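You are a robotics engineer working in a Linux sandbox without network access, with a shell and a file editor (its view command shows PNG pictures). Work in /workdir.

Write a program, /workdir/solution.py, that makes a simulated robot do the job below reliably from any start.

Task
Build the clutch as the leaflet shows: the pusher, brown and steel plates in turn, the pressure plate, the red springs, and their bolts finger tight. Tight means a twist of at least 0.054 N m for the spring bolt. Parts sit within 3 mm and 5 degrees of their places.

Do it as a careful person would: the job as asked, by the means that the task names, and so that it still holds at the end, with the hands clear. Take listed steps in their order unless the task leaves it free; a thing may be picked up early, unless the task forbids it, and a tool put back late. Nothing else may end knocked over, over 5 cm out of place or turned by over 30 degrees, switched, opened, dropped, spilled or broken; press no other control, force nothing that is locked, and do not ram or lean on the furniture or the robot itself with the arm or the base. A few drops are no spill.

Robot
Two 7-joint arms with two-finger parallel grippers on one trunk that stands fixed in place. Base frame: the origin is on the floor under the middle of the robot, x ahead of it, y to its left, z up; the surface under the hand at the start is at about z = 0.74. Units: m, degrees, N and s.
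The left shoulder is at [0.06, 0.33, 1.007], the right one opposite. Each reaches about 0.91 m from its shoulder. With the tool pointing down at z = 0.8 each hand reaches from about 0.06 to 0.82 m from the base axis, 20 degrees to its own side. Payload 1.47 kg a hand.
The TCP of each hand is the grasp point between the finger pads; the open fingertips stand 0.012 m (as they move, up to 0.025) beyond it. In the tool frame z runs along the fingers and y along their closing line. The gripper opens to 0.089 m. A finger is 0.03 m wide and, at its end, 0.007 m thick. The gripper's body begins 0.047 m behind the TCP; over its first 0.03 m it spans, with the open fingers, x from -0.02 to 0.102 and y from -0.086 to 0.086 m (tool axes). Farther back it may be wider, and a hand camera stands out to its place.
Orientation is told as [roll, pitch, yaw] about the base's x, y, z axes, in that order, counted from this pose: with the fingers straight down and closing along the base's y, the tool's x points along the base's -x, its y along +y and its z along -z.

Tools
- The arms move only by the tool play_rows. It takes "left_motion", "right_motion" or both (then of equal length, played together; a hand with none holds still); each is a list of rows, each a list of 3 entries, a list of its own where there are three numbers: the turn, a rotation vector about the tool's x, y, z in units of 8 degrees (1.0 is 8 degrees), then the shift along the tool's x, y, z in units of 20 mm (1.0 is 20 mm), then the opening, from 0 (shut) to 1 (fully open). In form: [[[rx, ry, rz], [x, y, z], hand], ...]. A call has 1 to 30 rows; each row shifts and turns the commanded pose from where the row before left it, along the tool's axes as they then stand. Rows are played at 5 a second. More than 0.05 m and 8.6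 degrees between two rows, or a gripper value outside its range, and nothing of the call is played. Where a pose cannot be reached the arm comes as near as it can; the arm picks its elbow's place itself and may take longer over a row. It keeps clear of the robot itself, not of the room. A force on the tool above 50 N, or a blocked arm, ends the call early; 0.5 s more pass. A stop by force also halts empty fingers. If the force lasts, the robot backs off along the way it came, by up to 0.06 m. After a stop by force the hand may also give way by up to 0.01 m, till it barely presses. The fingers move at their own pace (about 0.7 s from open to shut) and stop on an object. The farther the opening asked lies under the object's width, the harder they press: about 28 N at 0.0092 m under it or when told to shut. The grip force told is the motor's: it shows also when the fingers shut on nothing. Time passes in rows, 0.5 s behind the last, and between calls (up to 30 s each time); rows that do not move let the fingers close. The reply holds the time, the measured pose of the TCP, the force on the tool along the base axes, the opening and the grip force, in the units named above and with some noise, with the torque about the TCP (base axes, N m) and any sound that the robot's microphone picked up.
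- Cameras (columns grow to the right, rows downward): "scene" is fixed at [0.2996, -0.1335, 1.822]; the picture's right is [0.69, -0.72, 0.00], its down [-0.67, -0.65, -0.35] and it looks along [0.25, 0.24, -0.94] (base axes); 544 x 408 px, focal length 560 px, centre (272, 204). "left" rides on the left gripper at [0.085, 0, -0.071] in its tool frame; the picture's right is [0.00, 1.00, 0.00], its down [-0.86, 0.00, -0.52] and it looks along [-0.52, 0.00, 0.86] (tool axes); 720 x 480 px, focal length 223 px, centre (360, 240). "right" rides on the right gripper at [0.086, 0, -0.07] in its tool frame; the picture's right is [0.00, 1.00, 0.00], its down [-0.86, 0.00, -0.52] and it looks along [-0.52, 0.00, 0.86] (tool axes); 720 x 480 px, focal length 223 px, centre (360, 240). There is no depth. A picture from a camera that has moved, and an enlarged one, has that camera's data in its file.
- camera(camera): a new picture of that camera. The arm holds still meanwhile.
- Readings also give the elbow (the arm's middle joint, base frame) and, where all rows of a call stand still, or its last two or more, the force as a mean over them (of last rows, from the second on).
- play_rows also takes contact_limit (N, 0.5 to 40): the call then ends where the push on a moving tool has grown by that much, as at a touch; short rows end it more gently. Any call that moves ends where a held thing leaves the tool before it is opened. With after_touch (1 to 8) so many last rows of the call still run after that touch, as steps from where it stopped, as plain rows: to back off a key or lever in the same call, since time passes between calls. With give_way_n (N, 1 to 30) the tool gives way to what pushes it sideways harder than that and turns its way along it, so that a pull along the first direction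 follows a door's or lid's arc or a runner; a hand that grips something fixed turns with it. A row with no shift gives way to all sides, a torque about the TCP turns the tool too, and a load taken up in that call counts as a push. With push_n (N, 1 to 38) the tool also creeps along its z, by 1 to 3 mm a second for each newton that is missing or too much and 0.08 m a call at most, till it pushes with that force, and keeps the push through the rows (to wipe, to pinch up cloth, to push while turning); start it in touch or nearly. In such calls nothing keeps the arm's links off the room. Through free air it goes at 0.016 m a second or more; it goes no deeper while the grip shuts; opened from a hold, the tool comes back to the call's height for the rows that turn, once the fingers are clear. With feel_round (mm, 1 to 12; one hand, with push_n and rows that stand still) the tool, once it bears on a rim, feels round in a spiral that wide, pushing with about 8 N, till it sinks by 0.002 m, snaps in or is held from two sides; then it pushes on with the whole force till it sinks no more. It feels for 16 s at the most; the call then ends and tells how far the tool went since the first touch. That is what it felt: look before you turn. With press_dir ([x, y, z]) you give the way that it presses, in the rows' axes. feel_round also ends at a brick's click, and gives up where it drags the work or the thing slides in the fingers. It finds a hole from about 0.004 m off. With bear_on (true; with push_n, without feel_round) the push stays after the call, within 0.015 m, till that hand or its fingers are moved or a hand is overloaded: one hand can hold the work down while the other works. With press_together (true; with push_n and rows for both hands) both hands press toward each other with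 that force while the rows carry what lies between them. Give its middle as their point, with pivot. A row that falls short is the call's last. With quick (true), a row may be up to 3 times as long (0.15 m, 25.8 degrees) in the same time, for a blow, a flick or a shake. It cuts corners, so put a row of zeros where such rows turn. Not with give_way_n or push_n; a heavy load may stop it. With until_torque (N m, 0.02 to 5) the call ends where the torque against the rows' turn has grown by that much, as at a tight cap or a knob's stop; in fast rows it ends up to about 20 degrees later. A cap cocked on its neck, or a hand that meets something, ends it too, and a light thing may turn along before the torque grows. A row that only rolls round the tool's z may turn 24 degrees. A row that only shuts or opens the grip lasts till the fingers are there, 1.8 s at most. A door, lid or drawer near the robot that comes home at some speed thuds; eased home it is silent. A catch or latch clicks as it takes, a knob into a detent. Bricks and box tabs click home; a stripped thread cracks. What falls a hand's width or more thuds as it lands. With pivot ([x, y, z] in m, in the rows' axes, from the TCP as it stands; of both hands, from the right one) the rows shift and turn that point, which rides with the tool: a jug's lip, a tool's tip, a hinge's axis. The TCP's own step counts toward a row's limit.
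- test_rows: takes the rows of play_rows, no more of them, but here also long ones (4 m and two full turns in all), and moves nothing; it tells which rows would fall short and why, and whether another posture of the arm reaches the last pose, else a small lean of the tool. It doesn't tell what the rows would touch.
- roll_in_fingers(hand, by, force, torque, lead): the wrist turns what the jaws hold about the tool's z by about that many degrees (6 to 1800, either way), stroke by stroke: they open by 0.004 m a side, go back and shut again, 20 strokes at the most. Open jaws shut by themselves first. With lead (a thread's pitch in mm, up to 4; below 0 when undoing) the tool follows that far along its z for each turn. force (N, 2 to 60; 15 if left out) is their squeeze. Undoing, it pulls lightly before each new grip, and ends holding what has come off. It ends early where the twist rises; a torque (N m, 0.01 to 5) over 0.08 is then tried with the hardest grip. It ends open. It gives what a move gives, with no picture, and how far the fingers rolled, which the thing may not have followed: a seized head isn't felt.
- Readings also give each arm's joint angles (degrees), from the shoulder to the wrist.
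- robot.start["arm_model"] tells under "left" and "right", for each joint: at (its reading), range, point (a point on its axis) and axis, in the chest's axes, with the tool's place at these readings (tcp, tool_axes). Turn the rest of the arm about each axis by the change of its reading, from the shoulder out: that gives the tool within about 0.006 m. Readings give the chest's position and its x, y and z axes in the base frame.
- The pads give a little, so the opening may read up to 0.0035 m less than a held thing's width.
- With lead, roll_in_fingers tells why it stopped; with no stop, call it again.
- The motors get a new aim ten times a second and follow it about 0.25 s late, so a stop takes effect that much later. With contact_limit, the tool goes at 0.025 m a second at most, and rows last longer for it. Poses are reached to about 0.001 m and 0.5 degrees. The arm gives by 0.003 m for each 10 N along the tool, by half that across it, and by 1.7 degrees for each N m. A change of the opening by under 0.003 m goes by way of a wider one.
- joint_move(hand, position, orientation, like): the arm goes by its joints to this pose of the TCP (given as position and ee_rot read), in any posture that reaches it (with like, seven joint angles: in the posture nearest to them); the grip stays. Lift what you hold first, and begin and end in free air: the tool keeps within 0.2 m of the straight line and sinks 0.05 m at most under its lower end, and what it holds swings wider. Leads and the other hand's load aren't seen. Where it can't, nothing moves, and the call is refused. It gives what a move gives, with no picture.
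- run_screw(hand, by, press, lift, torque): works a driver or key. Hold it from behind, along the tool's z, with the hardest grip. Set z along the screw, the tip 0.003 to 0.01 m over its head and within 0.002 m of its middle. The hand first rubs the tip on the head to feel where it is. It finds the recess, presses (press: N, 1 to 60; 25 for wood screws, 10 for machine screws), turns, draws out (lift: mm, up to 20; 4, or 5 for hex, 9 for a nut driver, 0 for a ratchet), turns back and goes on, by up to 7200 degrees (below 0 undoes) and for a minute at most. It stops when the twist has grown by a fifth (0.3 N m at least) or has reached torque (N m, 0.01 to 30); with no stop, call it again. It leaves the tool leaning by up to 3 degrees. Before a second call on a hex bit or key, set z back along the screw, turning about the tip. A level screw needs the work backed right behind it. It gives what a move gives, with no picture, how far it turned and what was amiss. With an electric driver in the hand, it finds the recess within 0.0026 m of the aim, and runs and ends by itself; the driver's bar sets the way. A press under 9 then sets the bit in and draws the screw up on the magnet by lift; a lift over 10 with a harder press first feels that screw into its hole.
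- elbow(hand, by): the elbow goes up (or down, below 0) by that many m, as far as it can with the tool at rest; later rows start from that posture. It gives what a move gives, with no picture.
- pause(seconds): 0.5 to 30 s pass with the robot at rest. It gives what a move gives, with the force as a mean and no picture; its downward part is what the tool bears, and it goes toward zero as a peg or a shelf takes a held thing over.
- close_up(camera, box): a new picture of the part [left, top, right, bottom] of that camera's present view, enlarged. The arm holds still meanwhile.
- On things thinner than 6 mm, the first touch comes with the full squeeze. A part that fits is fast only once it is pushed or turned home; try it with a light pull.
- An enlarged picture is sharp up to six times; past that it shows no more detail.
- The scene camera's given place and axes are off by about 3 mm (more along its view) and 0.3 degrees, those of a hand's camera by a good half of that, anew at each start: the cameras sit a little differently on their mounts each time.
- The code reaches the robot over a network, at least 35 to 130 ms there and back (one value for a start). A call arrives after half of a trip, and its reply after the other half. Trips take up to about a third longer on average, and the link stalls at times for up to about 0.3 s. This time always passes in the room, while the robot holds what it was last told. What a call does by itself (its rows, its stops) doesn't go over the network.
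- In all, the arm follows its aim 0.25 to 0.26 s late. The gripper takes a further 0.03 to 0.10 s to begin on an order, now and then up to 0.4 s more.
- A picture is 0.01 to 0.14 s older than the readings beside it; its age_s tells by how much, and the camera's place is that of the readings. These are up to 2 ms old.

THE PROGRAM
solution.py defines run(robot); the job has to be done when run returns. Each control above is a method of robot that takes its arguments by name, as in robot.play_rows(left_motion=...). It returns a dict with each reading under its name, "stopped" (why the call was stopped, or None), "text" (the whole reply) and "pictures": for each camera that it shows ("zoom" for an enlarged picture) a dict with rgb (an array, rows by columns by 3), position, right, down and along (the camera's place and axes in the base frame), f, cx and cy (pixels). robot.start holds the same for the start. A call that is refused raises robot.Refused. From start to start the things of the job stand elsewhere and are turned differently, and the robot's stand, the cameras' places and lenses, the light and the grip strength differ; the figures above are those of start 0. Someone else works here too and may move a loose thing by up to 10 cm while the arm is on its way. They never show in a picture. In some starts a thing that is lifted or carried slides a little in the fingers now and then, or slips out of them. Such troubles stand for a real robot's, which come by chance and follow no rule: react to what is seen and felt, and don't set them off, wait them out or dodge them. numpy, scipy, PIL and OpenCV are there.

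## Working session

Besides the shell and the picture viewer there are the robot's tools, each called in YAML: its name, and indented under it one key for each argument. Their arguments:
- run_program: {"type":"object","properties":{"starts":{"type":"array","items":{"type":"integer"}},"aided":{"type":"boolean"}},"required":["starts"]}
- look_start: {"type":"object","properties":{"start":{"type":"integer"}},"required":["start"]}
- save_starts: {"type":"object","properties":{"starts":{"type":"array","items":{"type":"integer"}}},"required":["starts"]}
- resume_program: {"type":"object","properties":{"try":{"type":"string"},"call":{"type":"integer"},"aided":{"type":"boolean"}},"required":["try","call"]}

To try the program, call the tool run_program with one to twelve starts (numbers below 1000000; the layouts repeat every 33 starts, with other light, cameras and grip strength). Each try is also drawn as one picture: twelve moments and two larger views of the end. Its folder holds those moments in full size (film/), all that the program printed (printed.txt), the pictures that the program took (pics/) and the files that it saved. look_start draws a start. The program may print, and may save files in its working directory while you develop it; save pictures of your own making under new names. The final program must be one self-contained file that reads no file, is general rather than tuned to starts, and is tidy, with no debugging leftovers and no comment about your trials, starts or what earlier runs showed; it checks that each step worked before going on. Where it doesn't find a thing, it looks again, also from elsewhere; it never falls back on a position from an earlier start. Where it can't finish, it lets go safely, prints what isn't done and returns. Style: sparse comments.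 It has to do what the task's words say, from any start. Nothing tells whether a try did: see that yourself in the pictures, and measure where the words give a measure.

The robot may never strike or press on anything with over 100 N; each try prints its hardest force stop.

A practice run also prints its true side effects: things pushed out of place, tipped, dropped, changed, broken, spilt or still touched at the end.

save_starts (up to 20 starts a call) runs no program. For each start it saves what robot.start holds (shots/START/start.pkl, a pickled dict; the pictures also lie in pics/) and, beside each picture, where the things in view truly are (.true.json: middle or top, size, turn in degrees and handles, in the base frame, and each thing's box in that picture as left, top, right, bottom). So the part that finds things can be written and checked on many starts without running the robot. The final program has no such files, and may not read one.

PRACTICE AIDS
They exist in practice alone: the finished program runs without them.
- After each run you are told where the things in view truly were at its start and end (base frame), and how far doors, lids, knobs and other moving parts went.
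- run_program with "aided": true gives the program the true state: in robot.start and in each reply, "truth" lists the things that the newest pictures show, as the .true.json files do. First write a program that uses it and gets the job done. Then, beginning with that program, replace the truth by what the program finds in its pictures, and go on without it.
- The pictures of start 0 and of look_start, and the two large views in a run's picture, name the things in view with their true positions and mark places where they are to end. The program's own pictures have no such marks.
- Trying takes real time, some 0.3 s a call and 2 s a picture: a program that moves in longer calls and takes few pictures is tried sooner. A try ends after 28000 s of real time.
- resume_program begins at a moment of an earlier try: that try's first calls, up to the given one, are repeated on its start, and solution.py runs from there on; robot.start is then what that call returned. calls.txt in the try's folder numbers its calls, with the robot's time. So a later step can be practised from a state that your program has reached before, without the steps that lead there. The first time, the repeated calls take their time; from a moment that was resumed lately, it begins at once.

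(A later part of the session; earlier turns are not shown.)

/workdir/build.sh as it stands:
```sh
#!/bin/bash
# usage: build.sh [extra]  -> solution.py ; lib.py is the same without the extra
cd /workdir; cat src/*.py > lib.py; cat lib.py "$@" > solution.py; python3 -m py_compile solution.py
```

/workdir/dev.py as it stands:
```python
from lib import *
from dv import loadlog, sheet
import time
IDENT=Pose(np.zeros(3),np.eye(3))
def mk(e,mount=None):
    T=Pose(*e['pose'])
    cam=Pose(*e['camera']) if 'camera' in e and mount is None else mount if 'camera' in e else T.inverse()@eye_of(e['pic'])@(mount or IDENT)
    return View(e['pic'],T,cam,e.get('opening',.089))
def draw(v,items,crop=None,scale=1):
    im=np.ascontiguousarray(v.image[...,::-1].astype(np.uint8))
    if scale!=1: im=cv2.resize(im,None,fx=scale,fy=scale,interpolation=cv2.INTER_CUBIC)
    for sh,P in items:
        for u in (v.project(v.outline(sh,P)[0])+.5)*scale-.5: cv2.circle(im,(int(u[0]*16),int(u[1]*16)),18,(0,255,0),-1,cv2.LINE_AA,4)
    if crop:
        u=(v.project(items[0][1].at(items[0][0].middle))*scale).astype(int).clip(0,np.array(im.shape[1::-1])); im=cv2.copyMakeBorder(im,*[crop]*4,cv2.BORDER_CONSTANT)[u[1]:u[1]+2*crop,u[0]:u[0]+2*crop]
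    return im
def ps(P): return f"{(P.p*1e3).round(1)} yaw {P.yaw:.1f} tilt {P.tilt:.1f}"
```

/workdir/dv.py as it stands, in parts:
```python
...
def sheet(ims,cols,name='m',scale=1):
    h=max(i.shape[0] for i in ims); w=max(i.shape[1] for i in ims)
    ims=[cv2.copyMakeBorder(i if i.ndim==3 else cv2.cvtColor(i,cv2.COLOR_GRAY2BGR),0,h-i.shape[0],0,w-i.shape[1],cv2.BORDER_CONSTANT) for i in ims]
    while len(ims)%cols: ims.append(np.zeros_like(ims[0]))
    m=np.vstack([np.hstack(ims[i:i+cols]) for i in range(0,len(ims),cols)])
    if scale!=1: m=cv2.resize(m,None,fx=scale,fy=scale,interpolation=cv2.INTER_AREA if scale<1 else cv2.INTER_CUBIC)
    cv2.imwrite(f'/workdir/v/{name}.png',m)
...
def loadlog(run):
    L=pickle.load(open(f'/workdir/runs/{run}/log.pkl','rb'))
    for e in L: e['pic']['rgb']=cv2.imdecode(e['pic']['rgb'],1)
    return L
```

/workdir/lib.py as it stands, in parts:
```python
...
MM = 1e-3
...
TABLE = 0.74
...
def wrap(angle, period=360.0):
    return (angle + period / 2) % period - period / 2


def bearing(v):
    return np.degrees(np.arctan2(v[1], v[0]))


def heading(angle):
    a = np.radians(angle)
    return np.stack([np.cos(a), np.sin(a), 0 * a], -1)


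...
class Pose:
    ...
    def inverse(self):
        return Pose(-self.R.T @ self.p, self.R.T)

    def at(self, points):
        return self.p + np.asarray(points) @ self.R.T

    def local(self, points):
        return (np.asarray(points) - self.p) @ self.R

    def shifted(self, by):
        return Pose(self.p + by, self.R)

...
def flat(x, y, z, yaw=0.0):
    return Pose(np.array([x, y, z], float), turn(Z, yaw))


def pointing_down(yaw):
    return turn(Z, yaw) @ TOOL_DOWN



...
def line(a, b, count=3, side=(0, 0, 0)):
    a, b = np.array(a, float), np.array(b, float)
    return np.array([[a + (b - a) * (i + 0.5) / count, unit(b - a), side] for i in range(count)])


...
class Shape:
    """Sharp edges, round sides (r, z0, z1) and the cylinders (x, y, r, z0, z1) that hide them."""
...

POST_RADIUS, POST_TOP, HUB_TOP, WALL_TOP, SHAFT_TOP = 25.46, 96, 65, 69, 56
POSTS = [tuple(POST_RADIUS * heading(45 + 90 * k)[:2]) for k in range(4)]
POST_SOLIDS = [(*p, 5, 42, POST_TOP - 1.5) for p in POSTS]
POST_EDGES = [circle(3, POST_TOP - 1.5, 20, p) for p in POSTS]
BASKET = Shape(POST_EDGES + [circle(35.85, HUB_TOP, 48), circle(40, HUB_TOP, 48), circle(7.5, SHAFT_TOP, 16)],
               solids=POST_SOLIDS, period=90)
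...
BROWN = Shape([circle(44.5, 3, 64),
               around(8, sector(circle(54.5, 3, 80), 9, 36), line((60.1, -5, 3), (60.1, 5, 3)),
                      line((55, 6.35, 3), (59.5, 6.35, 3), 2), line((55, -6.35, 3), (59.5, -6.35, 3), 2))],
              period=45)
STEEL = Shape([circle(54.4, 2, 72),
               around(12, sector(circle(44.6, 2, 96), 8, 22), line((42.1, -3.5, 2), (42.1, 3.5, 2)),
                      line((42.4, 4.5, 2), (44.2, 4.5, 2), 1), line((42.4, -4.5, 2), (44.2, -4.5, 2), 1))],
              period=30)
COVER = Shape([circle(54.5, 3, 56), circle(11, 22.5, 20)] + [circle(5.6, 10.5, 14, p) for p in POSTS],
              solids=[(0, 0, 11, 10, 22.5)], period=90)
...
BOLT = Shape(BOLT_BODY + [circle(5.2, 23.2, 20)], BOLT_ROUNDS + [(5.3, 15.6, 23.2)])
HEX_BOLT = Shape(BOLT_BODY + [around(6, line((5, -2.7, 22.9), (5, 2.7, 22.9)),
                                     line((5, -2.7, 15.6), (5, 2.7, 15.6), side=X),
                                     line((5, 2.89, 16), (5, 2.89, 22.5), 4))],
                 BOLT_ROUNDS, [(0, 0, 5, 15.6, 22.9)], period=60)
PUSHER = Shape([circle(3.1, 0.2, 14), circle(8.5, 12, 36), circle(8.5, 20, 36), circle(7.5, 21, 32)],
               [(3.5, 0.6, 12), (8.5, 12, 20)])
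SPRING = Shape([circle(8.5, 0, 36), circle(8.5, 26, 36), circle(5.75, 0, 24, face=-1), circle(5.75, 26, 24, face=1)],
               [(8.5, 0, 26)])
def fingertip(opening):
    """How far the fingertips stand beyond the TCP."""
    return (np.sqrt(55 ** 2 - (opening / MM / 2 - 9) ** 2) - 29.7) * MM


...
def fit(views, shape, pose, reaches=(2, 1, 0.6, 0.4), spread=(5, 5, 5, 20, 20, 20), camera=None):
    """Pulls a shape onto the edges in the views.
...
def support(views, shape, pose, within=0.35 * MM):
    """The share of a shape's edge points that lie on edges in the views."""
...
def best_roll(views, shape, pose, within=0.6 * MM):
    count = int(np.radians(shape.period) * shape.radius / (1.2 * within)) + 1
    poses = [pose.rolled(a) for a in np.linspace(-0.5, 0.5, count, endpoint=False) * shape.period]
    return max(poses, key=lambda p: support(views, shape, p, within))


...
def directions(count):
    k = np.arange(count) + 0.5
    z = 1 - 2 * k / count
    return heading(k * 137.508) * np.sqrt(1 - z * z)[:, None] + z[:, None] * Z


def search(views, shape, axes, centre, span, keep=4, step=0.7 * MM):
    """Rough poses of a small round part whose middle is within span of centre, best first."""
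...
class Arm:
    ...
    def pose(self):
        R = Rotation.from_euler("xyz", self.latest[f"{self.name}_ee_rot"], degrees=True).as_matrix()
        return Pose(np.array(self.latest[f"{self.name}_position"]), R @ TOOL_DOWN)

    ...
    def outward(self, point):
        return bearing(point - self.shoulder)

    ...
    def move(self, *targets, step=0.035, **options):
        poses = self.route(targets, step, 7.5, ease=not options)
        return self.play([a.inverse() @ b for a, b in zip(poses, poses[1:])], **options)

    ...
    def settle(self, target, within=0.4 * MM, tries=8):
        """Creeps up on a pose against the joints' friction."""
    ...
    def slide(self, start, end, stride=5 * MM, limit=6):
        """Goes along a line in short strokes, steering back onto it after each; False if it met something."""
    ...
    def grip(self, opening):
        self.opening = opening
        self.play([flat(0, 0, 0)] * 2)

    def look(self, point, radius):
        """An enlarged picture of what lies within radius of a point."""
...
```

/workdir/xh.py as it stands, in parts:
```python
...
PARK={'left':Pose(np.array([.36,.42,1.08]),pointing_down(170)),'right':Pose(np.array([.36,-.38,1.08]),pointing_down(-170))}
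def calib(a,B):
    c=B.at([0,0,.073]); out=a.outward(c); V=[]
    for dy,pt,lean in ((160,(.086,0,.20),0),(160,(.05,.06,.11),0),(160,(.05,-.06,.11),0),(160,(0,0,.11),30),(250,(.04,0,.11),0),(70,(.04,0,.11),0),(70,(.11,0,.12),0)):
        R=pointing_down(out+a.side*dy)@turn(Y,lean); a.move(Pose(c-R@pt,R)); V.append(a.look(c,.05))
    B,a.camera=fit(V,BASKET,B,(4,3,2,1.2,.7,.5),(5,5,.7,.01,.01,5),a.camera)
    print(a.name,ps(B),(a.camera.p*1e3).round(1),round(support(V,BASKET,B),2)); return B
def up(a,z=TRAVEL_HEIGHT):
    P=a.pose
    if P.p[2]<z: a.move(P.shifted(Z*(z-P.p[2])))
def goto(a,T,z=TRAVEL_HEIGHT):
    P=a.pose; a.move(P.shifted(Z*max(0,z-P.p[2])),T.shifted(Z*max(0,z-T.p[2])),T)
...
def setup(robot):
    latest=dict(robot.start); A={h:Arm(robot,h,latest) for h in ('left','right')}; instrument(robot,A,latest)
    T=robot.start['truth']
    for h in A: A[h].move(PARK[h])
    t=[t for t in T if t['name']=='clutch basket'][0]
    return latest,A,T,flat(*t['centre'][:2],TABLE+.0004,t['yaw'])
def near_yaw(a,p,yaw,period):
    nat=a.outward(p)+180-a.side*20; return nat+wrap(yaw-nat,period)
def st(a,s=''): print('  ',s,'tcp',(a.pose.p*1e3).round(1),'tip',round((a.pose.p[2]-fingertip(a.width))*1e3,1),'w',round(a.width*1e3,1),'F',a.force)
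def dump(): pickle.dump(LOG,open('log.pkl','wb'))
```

```bash
cd /workdir; python3 - <<'E'
s=open('src/b_shapes.py').read()
s=s.replace("25.46, 96, 65, 69, 56","25.46, 96, 66, 70, 57").replace("POST_TOP - 1.5","POST_TOP - 0.6")
open('src/b_shapes.py','w').write(s)
E
sed -i 's/TABLE+.0004/TABLE/; s/(5,5,.7,.01,.01,5)/(5,5,.1,.01,.01,5)/' xh.py; cat src/*.py > lib.py
cat > t9.py <<'E'
from dev import *
import pickle
def fing(w,d):
    h=w/MM/2; t=fingertip(w)/MM; E=[]
    for s in (1,-1):
        f=lambda x,y,z:(x,s*(h+y),t+z)
        E+=[line(f(15,3,d['tip']),f(15,6,d['tip']),6),line(f(15,d['out'],-5),f(15,d['out'],-15),6),line(f(8,9.5,d['bar']),f(8,12.5,d['bar']),4),line(f(8,d['bo'],-12),f(8,d['bo'],-26),6)]
    return np.concatenate(E)
d=dict(tip=0,out=7.4,bar=-9.5,bo=14.2)
SH={'spring bolt':BOLT,'clutch pusher':PUSHER,'clutch spring':SPRING}; C={}; ims=[]; out=[]
for r in ('015_start0','015_start14','015_start31','015_start21'):
    LL=loadlog(r)
    for h in ('left','right'):
        E=[e for e in LL if e['tag']=='basket' and e['hand']==h]; F=[e for e in LL if e['tag']=='fingers' and e['hand']==h]
        t=[t for e in E for t in e['truth'] if t['name']=='clutch basket'][0]
        V=[mk(e) for e in E]; P,m=fit(V,BASKET,flat(*t['centre'][:2],TABLE,t['yaw']),(4,3,2,1.2,.7,.5),(5,5,.1,.01,.01,5),Pose(*E[0]['camera'])); o=[]; C[r,h]=(m.p,m.R)
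        for e in F:
            v=mk(e,m); sh=Shape([fing(e['opening'],d)]); tool=v.tool; v.tool=flat(9,9,9)
            Q=fit([v],sh,tool,(2,1.5,1,.5),(3,3,.01,.01,.01,.01)); o.append((tool.local(Q.p)*1e3).round(2)[:2].tolist()+[round(support([v],sh,Q),2)])
        print(r[9:],h[0],ps(P),round(support(V,BASKET,P),2),o)
        S=[e for e in LL if e['tag']=='small' and e['hand']==h]
        for i in range(0,len(S),3):
            t=S[i]['thing']; V=[mk(e,m) for e in S[i:i+3]]; sh=SH[t['name']]; c=np.array(t['centre'])
            D=directions(200); D=D[D[:,2]>0] if sh is SPRING else D
            res=[fit(V,sh,P,(1.2,.8,.5,.3)) for P in search(V,sh,D,c,np.array([.005]*3))]; P=max(res,key=lambda P:support(V,sh,P))
            if sh is BOLT: sh=HEX_BOLT; P=fit(V,sh,best_roll(V,sh,P),(.8,.5,.3))
            print('    ',t['name'][7:],t['tilt'],'->',round(P.tilt,1),((P.at(sh.middle)-c)*1e3).round(1),'z0',round(P.p[2]*1e3,1),round(support(V,sh,P),2))
            out.append((r,h,i,t,P.p,P.R))
            if sh is not SPRING: ims+=[draw(v,[(sh,P)],200,2) for v in V]
pickle.dump((C,out),open('cal015.pkl','wb')); sheet(ims[:18],6,'p',.75)
E
python3 t9.py
```

```text
0 l [465.2 118.9 740.1] yaw -180.0 tilt 0.0 0.74 [[-0.95, 0.28, 0.43], [-1.27, 0.17, 0.77]]
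     pusher 0 -> 7.3 [0.8 1.1 0.3] z0 740.8 0.61
     spring 0 -> 0.2 [0.  0.3 0.3] z0 740.3 0.78
     spring 0 -> 0.2 [ 0.1 -0.2  0.2] z0 748.2 0.81
0 r [465.1 119.  740.1] yaw 180.0 tilt 0.0 0.73 [[-0.69, -0.18, 0.44], [-0.96, -0.15, 0.8]]
     spring 0 -> 3.4 [-0.1  0.8  3. ] z0 743.1 0.48
14 l [528.1  60.1 739.9] yaw -90.1 tilt 0.0 0.84 [[-0.63, 0.1, 0.56], [-0.65, 0.11, 0.79]]
     pusher 0 -> 7.3 [ 0.8  0.9 -0.4] z0 740.1 0.69
     spring 0 -> 0.4 [ 0.4  0.3 -0.3] z0 739.7 0.77
     spring 0 -> 0.5 [-0.2  0.5 -0.3] z0 739.7 0.72
14 r [528.   60.2 740. ] yaw -90.0 tilt 0.0 0.86 [[-0.99, -0.03, 0.56], [-1.07, -0.02, 0.83]]
31 l [527.9  60.2 740.1] yaw -90.0 tilt 0.0 0.77 [[-0.93, -0.18, 0.54], [-1.07, -0.2, 0.82]]
     pusher 66 -> 65.8 [0.6 0.4 0.3] z0 742.9 0.74
     spring 0 -> 0.4 [-0.2  0.3  0.3] z0 740.3 0.76
     spring 0 -> 0.2 [-0.   0.1  0.3] z0 748.3 0.82
31 r [528.   60.2 740.1] yaw -89.9 tilt 0.0 0.8 [[-0.47, 0.09, 0.38], [-0.78, 0.03, 0.6]]
     spring 0 -> 0.3 [-0.3 -0.4 -0.2] z0 739.8 0.79
21 l [520.  -67.8 740. ] yaw -0.3 tilt 0.0 0.82 [[-0.44, 0.07, 0.44], [-0.84, 0.0, 0.82]]
     spring 0 -> 20.0 [-0.  -5.3 -0.9] z0 739.8 0.67
     spring 0 -> 0.2 [ 0.5  0.  -0.2] z0 739.8 0.74
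     bolt 0 -> 1.7 [ 0.1  0.5 -0.2] z0 740.2 0.68
21 r [520.  -67.7 740. ] yaw -0.5 tilt 0.0 0.75 [[-0.91, 0.1, 0.44], [-1.17, 0.13, 0.82]]
     pusher 180 -> 178.0 [-0.4 -0.2  0.4] z0 761.0 0.66
     spring 0 -> 4.8 [ 1.   0.4 -0.1] z0 747.9 0.67
     spring 0 -> 0.1 [ 0.2  0.5 -0.1] z0 739.9 0.82
```

View /workdir/v/p.png

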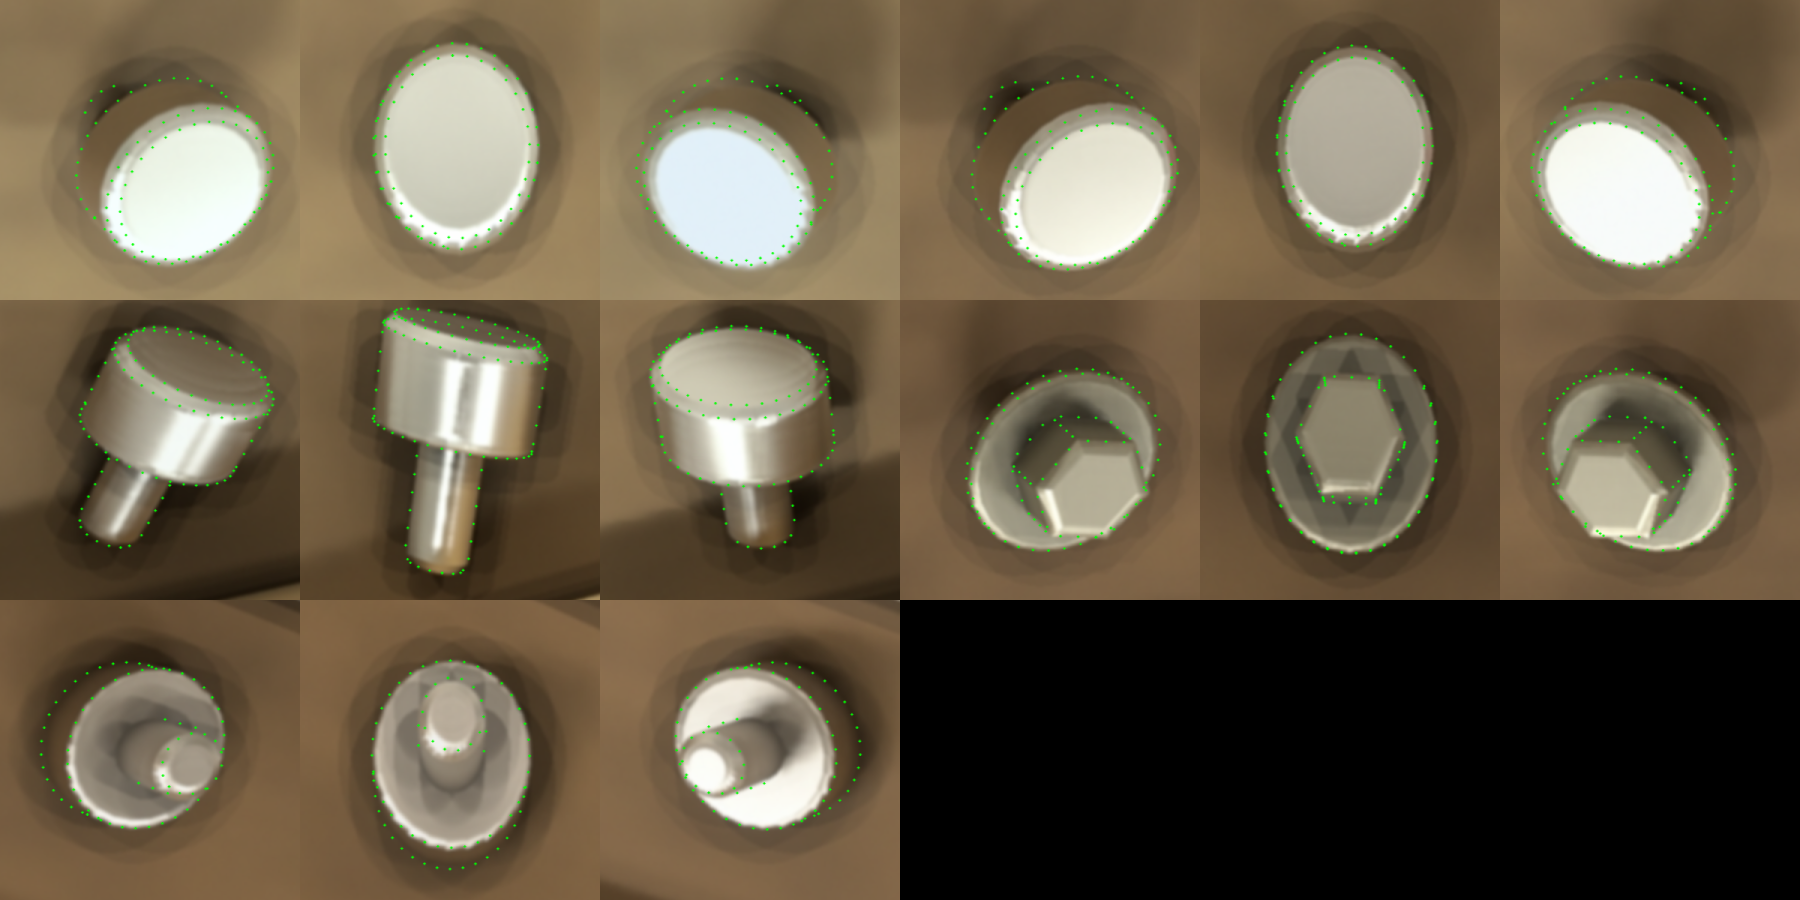

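```bash
cd /workdir
cat > exp5.py <<'E'
def run(robot):
    try: go(robot)
    finally: dump()
def basket(a,B):
    v=a.look(B.at([0,0,.073]),.062); B=fit([v],BASKET,B,(2,1.5,1,.5),(3,3,.05,.01,.01,3)); print('   basket',ps(B),round(support([v],BASKET,B),2)); return B,v
def go(robot):
    latest,A,T,B=setup(robot)
    for h in A: B=calib(A[h],B); A[h].move(PARK[h])
    pickle.dump(({h:(a.camera.p,a.camera.R) for h,a in A.items()},B.p,B.R,robot.start),open('/workdir/state5_%d.pkl'%round(B.p[0]*1e3,-1),'wb'))
    br=[t for t in T if t['name']=='friction plate']; se=[t for t in T if t['name']=='steel plate']; pp=[t for t in T if t['name']=='pressure plate']
    z=.042
    for i in range(8):
        sh,t,a=(COVER,pp[0],A['right']) if i==7 else (BROWN,br.pop(),A['left']) if i%2==0 else (STEEL,se.pop(),A['right'])
        c=np.array(t['centre']); R=pointing_down(a.outward(c)+180-a.side*20); V=[]; latest['tag']='tray%d'%i
        for pt in ((.086,0,.13),(.0,0,.12)): goto(a,Pose(c-R@pt,R)); V.append(a.look(c,.066))
        P=flat(c[0],c[1],.76,t['yaw']); P=fit(V,sh,P,(2,1.5,1,.5),(3,3,1,.5,.5,3)); print(i,t['name'],ps(P),t['yaw'],round(support(V,sh,P),2))
        if sh is COVER:
            yaw=near_yaw(a,P.p,P.yaw+45,90); G=Pose(P.at([0,0,.016+.0253]),pointing_down(yaw)); w=.022
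        else:
            rail=bearing(np.array(br0[2]['centre'] if 0 else [1,0,0])) if 0 else (21 if sh is BROWN and B.p[0]<.47 else 2)
            ang=rail+wrap(P.yaw-rail,sh.period); r,w=(.05105,.0183) if sh is BROWN else (.0483,.0124)
            G=Pose(P.p+heading(ang+180)*r+Z*(.0253-.0025),pointing_down(near_yaw(a,P.p,ang+90,180)))
        a.opening=w+.009; goto(a,G.shifted(Z*.02),.88); ok=a.slide(G.shifted(Z*.02),G,7*MM,4); st(a,f'at grasp {ok}'); a.grip(0); st(a,'gripped')
        g=a.pose.inverse()@P; up(a,.89)
        yaw=near_yaw(a,B.p,B.yaw+(45 if sh is COVER else 0),90); R=pointing_down(yaw)
        def target(B,g,z):
            Q=Pose(B.p,R)@g; return flat(B.p[0],B.p[1],z,B.yaw+wrap(Q.yaw-B.yaw,sh.period))@g.inverse()
        H=target(B,g,.852); goto(a,H,.89); latest['tag']='hover%d'%i; B,v=basket(a,B); v=a.look((a.pose@g).p,.066)
        Q=fit([v],sh,a.pose@g,(2,1.5,1,.5),(3,3,3,3,3,3)); g2=a.pose.inverse()@Q; print('   in hand',ps(g.inverse()@g2),round(support([v],sh,Q),2))
        H=target(B,g2,.852); E=target(B,g2,.8135 if sh is COVER else .8095 if sh is BROWN else .8135); a.settle(H,.0008)
        ok=a.slide(H,E,6*MM,4); a.settle(E,.0004,4); st(a,f'down {ok} {((a.pose.p-E.p)*1e3).round(1)}'); latest['tag']='down%d'%i; a.look(B.at([0,0,.073]),.066)
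        a.grip(w+(.004 if sh is COVER else .007)); st(a,str(latest['text'][-60:]) if 'thud' in latest['text'] else ''); a.slide(E,H,15*MM,10)
        R=a.pose.R; c=B.at([0,0,.05]); latest['tag']='check%d'%i
        goto(a,Pose(c-R@[.086,0,.12],R),.88); V=[a.look(c,.066)]
        Q=flat(B.p[0],B.p[1],TABLE+z,(E@g2).yaw); Q=fit(V,sh,Q,(1.5,1,.5),(1,1,3,1,1,2)); print('   seat',ps(Q),round(support(V,sh,Q),2),'expected',z); z+=.003 if sh is BROWN else .002
        print('   truth',[(t['name'][:5],t['centre'],t['tilt']) for t in latest['truth'] if 'plate' in t['name'] and np.hypot(*(t['centre']-B.p)[:2])<.05][-8:])
        a.move(PARK[a.name])
E
./build.sh xh.py exp5.py
```

```text
(no output)
```

run_program:
  starts: [0]
  aided: true

```text
start 0: the program crashed; ended at 294 s after 217 calls; force stops 0; side effects: cl steel0 is still touched; picture: runs/016_start0/film.png
truly, at the start (base frame, m): clutch basket middle [0.465, 0.119, 0.788], turned 180.0 degrees; friction plate middle [0.421, 0.454, 0.761], turned -69.0 degrees; friction plate middle [0.472, 0.324, 0.761], turned -60.0 degrees; friction plate middle [0.552, 0.505, 0.761], turned -83.0 degrees; friction plate middle [0.603, 0.374, 0.761], turned -64.0 degrees; steel plate middle [0.504, -0.086, 0.761], turned -81.0 degrees; steel plate middle [0.51, -0.226, 0.761], turned -92.0 degrees; steel plate middle [0.644, -0.08, 0.761], turned -76.0 degrees; pressure plate middle [0.65, -0.22, 0.771], turned -78.0 degrees; clutch pusher middle [0.758, 0.352, 0.751], turned -86.0 degrees; clutch spring middle [0.582, 0.091, 0.753], turned 64.0 degrees; clutch spring middle [0.676, 0.036, 0.761], turned 126.0 degrees; clutch spring middle [0.757, -0.027, 0.753], turned 117.0 degrees;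 clutch spring middle [0.585, 0.038, 0.753], turned 5.0 degrees; spring bolt middle [0.702, 0.071, 0.758], turned -115.0 degrees; spring bolt middle [0.698, 0.18, 0.76], turned -160.0 degrees
truly, at the end (base frame, m): clutch basket middle [0.465, 0.119, 0.788], turned 180.0 degrees; friction plate middle [0.421, 0.454, 0.761], turned -69.0 degrees; friction plate middle [0.465, 0.119, 0.793], turned 180.0 degrees; friction plate middle [0.465, 0.119, 0.788], turned 179.0 degrees; friction plate middle [0.465, 0.119, 0.785], turned 180.0 degrees; steel plate middle [0.483, 0.06, 0.867], turned -156.0 degrees; steel plate middle [0.465, 0.119, 0.791], turned -180.0 degrees; steel plate middle [0.644, -0.08, 0.761], turned -76.0 degrees; pressure plate middle [0.65, -0.22, 0.771], turned -78.0 degrees; clutch pusher middle [0.758, 0.352, 0.751], turned -86.0 degrees; clutch spring middle [0.582, 0.091, 0.753], turned 64.0 degrees; clutch spring middle [0.676, 0.036, 0.761], turned 126.0 degrees; clutch spring middle [0.757, -0.027, 0.753], turned 117.0 degrees; clutch spring middle [0.585, 0.038, 0.753], turned 5.0 degrees; spring bolt middle [0.702, 0.071, 0.758], turned -115.0 degrees; spring bolt middle [0.698, 0.18, 0.76], turned -160.0 degrees
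 0.6 -0.1 -0.1]
   seat [464.9 119.7 790.2] yaw -179.6 tilt 0.3 0.45 expected 0.05000000000000001
   truth [('frict', [0.465, 0.119, 0.788], 0), ('frict', [0.465, 0.119, 0.785], 0), ('steel', [0.465, 0.119, 0.791], 0)]
4 friction plate [472.7 323.5 760.2] yaw -59.7 tilt 0.2 -60.0 0.56
   at grasp True tcp [428.3 297.2 782.6] tip 757.5 w 27.7 F [ 0.   0.9 -0.5]
   gripped tcp [428.3 297.2 782.5] tip 757.2 w 17.3 F [ 1.   0.  -0.5]
   basket [465.1 118.8 740.1] yaw 179.9 tilt 0.0 0.64
   in hand [ 1.1 -0.1  0.4] yaw -0.1 tilt 0.4 0.63
   down True [-0.1  0.3  1.3] tcp [466.1 170.5 832.9] tip 807.6 w 17.3 F [0.6 1.9 1. ]
    tcp [466.1 169.2 831.8] tip 806.6 w 25.0 F [-0.1  0.   0. ]
   seat [465.1 119.6 792.7] yaw 179.7 tilt 0.3 0.66 expected 0.05200000000000001
   truth [('frict', [0.465, 0.119, 0.793], 0), ('frict', [0.465, 0.119, 0.788], 0), ('frict', [0.465, 0.119, 0.785], 0), ('steel', [0.465, 0.119, 0.791], 0)]
5 steel plate [504.2 -85.8 759.8] yaw -80.6 tilt 0.2 -81.0 0.91
   at grasp True tcp [456.4 -93.1 783.1] tip 757.8 w 21.2 F [ 0.2  0.2 -0.3]
   gripped tcp [456.  -93.6 783.2] tip 758.0 w 11.8 F [0.2 0.1 0.2]
   basket [465.5 118.8 740.1] yaw -179.8 tilt 0.0 0.55
   in hand [-0.2 -0.4 -0.1] yaw 0.1 tilt 0.1 0.88
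Traceback (most recent call last):
  File "solution.py", line 595, in run
    try: go(robot)
         ~~^^^^^^^
  File "solution.py", line 623, in go
    H=target(B,g2,.852); E=target(B,g2,.8135 if sh is COVER else .8095 if sh is BROWN else .8135); a.settle(H,.0008)
                                                                                                   ~~~~~~~~^^^^^^^^^
  File "solution.py", line 522, in settle
    self.play([Pose(gain * error.p, spin(0.7 * twist * twisted))])
    ~~~~~~~~~^^^^^^^^^^^^^^^^^^^^^^^^^^^^^^^^^^^^^^^^^^^^^^^^^^^^^
  File "solution.py", line 498, in play
    reply = self.call("play_rows", **{f"{self.name}_motion": rows[first:first + 30]}, **options)
  File "solution.py", line 453, in call
    reply = getattr(self.robot, tool)(**arguments)
Refused: row 1 steps farther than a row can; nothing moved
```

```bash
cd /workdir && cat src/a_base.py src/b_shapes.py
```

```text
"""Builds the clutch: pusher, brown and steel plates in turn, pressure plate, springs, bolts."""
import itertools
from dataclasses import dataclass

import cv2
import numpy as np
from numpy.lib.stride_tricks import sliding_window_view
from scipy.spatial.transform import Rotation

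MM = 1e-3
X, Y, Z = np.eye(3)
TABLE = 0.74
TOOL_DOWN = np.diag([-1.0, 1.0, -1.0])


class Trouble(Exception):
    """A step did not work out."""


# ---------------------------------------------------------------- geometry

def unit(v):
    return v / (np.linalg.norm(v, axis=-1, keepdims=True) + 1e-12)


def wrap(angle, period=360.0):
    return (angle + period / 2) % period - period / 2


def bearing(v):
    return np.degrees(np.arctan2(v[1], v[0]))


def heading(angle):
    a = np.radians(angle)
    return np.stack([np.cos(a), np.sin(a), 0 * a], -1)


def between(a, b):
    return np.degrees(np.arccos(np.clip(unit(a) @ unit(b), -1, 1)))


def spin(rotvec):
    return cv2.Rodrigues(np.asarray(rotvec, float))[0]


def turn(axis, angle):
    return spin(unit(axis) * np.radians(angle))


def rotvec_of(R):
    return Rotation.from_matrix(R).as_rotvec()


def swing(a, b):
    """The shortest rotation that takes direction a to direction b."""
    axis = np.cross(a, b)
    if np.linalg.norm(axis) < 1e-9:
        axis = np.cross(a, X if abs(a[0]) < 0.9 else Y)
    return turn(axis, between(a, b))


def axes_from(y, z):
    z = unit(z)
    y = unit(y - z * (y @ z))
    return np.stack([np.cross(y, z), y, z], 1)


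@dataclass
class Pose:
    p: np.ndarray
    R: np.ndarray

    def __matmul__(self, other):
        return Pose(self.p + self.R @ other.p, self.R @ other.R)

    def inverse(self):
        return Pose(-self.R.T @ self.p, self.R.T)

    def at(self, points):
        return self.p + np.asarray(points) @ self.R.T

    def local(self, points):
        return (np.asarray(points) - self.p) @ self.R

    def shifted(self, by):
        return Pose(self.p + by, self.R)

    def rolled(self, angle):
        return Pose(self.p, self.R @ turn(Z, angle))

    @property
    def axis(self):
        return self.R[:, 2]

    @property
    def yaw(self):
        return bearing(self.R[:, 0])

    @property
    def tilt(self):
        return between(self.axis, Z)


def flat(x, y, z, yaw=0.0):
    return Pose(np.array([x, y, z], float), turn(Z, yaw))


def pointing_down(yaw):
    return turn(Z, yaw) @ TOOL_DOWN



# ---------------------------------------------------------------- shapes
# An edge point is [place, tangent, side from which it shows]; drawings are in mm.

def circle(radius, z, count=32, centre=(0, 0), wall=0, face=0):
    out = heading((np.arange(count) + 0.5) * 360 / count)
    return np.stack([radius * out + [*centre, z], np.cross(Z, out), wall * out + face * Z], 1)


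def line(a, b, count=3, side=(0, 0, 0)):
    a, b = np.array(a, float), np.array(b, float)
    return np.array([[a + (b - a) * (i + 0.5) / count, unit(b - a), side] for i in range(count)])


def around(count, *edges, first=0):
    one = np.concatenate(edges)
    return np.concatenate([one @ turn(Z, first + i * 360 / count).T for i in range(count)])


def sector(edges, start, end):
    return edges[(bearing(edges[:, 0].T) - start) % 360 < end - start]


class Shape:
    """Sharp edges, round sides (r, z0, z1) and the cylinders (x, y, r, z0, z1) that hide them."""

    def __init__(self, edges, rounds=(), solids=(), period=None):
        self.edges = np.concatenate(edges) * np.array([MM, 1, 1])[:, None]
        self.rounds = np.array(rounds, float).reshape(-1, 3) * MM
        self.solids = np.array([(0, 0, *r) for r in rounds] + list(solids), float).reshape(-1, 5) * MM
        self.period = period
        self.middle = Z * (self.edges[:, 0, 2].min() + self.edges[:, 0, 2].max()) / 2
        self.radius = np.linalg.norm(self.edges[:, 0] - self.middle, axis=1).max()

    def outline(self, eye):
        """Edge points and tangents that show from a place given in the shape's frame."""
        facing = np.einsum("ij,ij->i", self.edges[:, 2], eye - self.edges[:, 0]) >= 0
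        points, tangents = [self.edges[facing, 0]], [self.edges[facing, 1]]
        off = np.hypot(eye[0], eye[1])
        for r, z0, z1 in self.rounds[self.rounds[:, 0] < off]:
            sides = r * heading(bearing(eye) + np.array([-1, 1]) * np.degrees(np.arccos(r / off)))
            count = int((z1 - z0) * off / np.linalg.norm(eye) / (1.4 * MM))
            heights = z0 + (z1 - z0) * (np.arange(count) + 0.5) / max(count, 1)
            points.append((sides[:, None] + heights[:, None] * Z).reshape(-1, 3))
            tangents.append(np.tile(Z, (2 * count, 1)))
        points, tangents = np.concatenate(points), np.concatenate(tangents)
        shown = ~self.hides(points, eye)
        return points[shown], tangents[shown]

    def hides(self, points, eye, skin=0.15 * MM):
        x, y, r, z0, z1 = self.solids.T[:, :, None]
        px, py, pz = points[:, 0] - x, points[:, 1] - y, points[:, 2]
        dx, dy, dz = (eye - points).T + 1e-9
        a, b = dx * dx + dy * dy, px * dx + py * dy
        root = np.sqrt(np.maximum(b * b - a * (px * px + py * py - (r - skin) ** 2), 0))
        low, high = (z0 + skin - pz) / dz, (z1 - skin - pz) / dz
        enter = np.maximum((-b - root) / a, np.minimum(low, high)).clip(0)
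        return (enter < np.minimum((-b + root) / a, np.maximum(low, high))).any(0)


POST_RADIUS, POST_TOP, HUB_TOP, WALL_TOP, SHAFT_TOP = 25.46, 96, 66, 70, 57
POSTS = [tuple(POST_RADIUS * heading(45 + 90 * k)[:2]) for k in range(4)]
POST_SOLIDS = [(*p, 5, 42, POST_TOP - 0.6) for p in POSTS]
POST_EDGES = [circle(3, POST_TOP - 0.6, 20, p) for p in POSTS]

BASKET = Shape(POST_EDGES + [circle(35.85, HUB_TOP, 48), circle(40, HUB_TOP, 48), circle(7.5, SHAFT_TOP, 16)],
               solids=POST_SOLIDS, period=90)
HUB = Shape([circle(35.85, HUB_TOP, 48), circle(40, HUB_TOP, 48)])

BROWN = Shape([circle(44.5, 3, 64),
               around(8, sector(circle(54.5, 3, 80), 9, 36), line((60.1, -5, 3), (60.1, 5, 3)),
                      line((55, 6.35, 3), (59.5, 6.35, 3), 2), line((55, -6.35, 3), (59.5, -6.35, 3), 2))],
              period=45)
STEEL = Shape([circle(54.4, 2, 72),
               around(12, sector(circle(44.6, 2, 96), 8, 22), line((42.1, -3.5, 2), (42.1, 3.5, 2)),
                      line((42.4, 4.5, 2), (44.2, 4.5, 2), 1), line((42.4, -4.5, 2), (44.2, -4.5, 2), 1))],
              period=30)
COVER = Shape([circle(54.5, 3, 56), circle(11, 22.5, 20)] + [circle(5.6, 10.5, 14, p) for p in POSTS],
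              solids=[(0, 0, 11, 10, 22.5)], period=90)
RING = Shape([circle(44.5, 2.5, 64), circle(54.5, 2.5, 72)])

BOLT_BODY = [circle(2.5, 0.2, 12), circle(9.5, 14, 36), circle(9.5, 15.6, 36)]
BOLT_ROUNDS = [(2.9, 0.5, 14), (9.5, 14, 15.6)]
BOLT = Shape(BOLT_BODY + [circle(5.2, 23.2, 20)], BOLT_ROUNDS + [(5.3, 15.6, 23.2)])
HEX_BOLT = Shape(BOLT_BODY + [around(6, line((5, -2.7, 22.9), (5, 2.7, 22.9)),
                                     line((5, -2.7, 15.6), (5, 2.7, 15.6), side=X),
                                     line((5, 2.89, 16), (5, 2.89, 22.5), 4))],
                 BOLT_ROUNDS, [(0, 0, 5, 15.6, 22.9)], period=60)
PUSHER = Shape([circle(3.1, 0.2, 14), circle(8.5, 12, 36), circle(8.5, 20, 36), circle(7.5, 21, 32)],
               [(3.5, 0.6, 12), (8.5, 12, 20)])
SPRING = Shape([circle(8.5, 0, 36), circle(8.5, 26, 36), circle(5.75, 0, 24, face=-1), circle(5.75, 26, 24, face=1)],
               [(8.5, 0, 26)])


def fingertip(opening):
    """How far the fingertips stand beyond the TCP."""
    return (np.sqrt(55 ** 2 - (opening / MM / 2 - 9) ** 2) - 29.7) * MM


def finger_boxes(opening):
    """Lower and upper corners, in the tool frame, of the boxes that make up both fingers."""
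    boxes = np.array([[[-15, 0, -40], [15, 7, 0]], [[-8, 0, -40], [8, 13.3, -8]], [[-15, 0, -60], [15, 19, -40]]]) * MM
    boxes = boxes + [0, opening / 2, fingertip(opening)]
    return np.concatenate([boxes, np.sort(boxes * [1, -1, 1], 1)])
```

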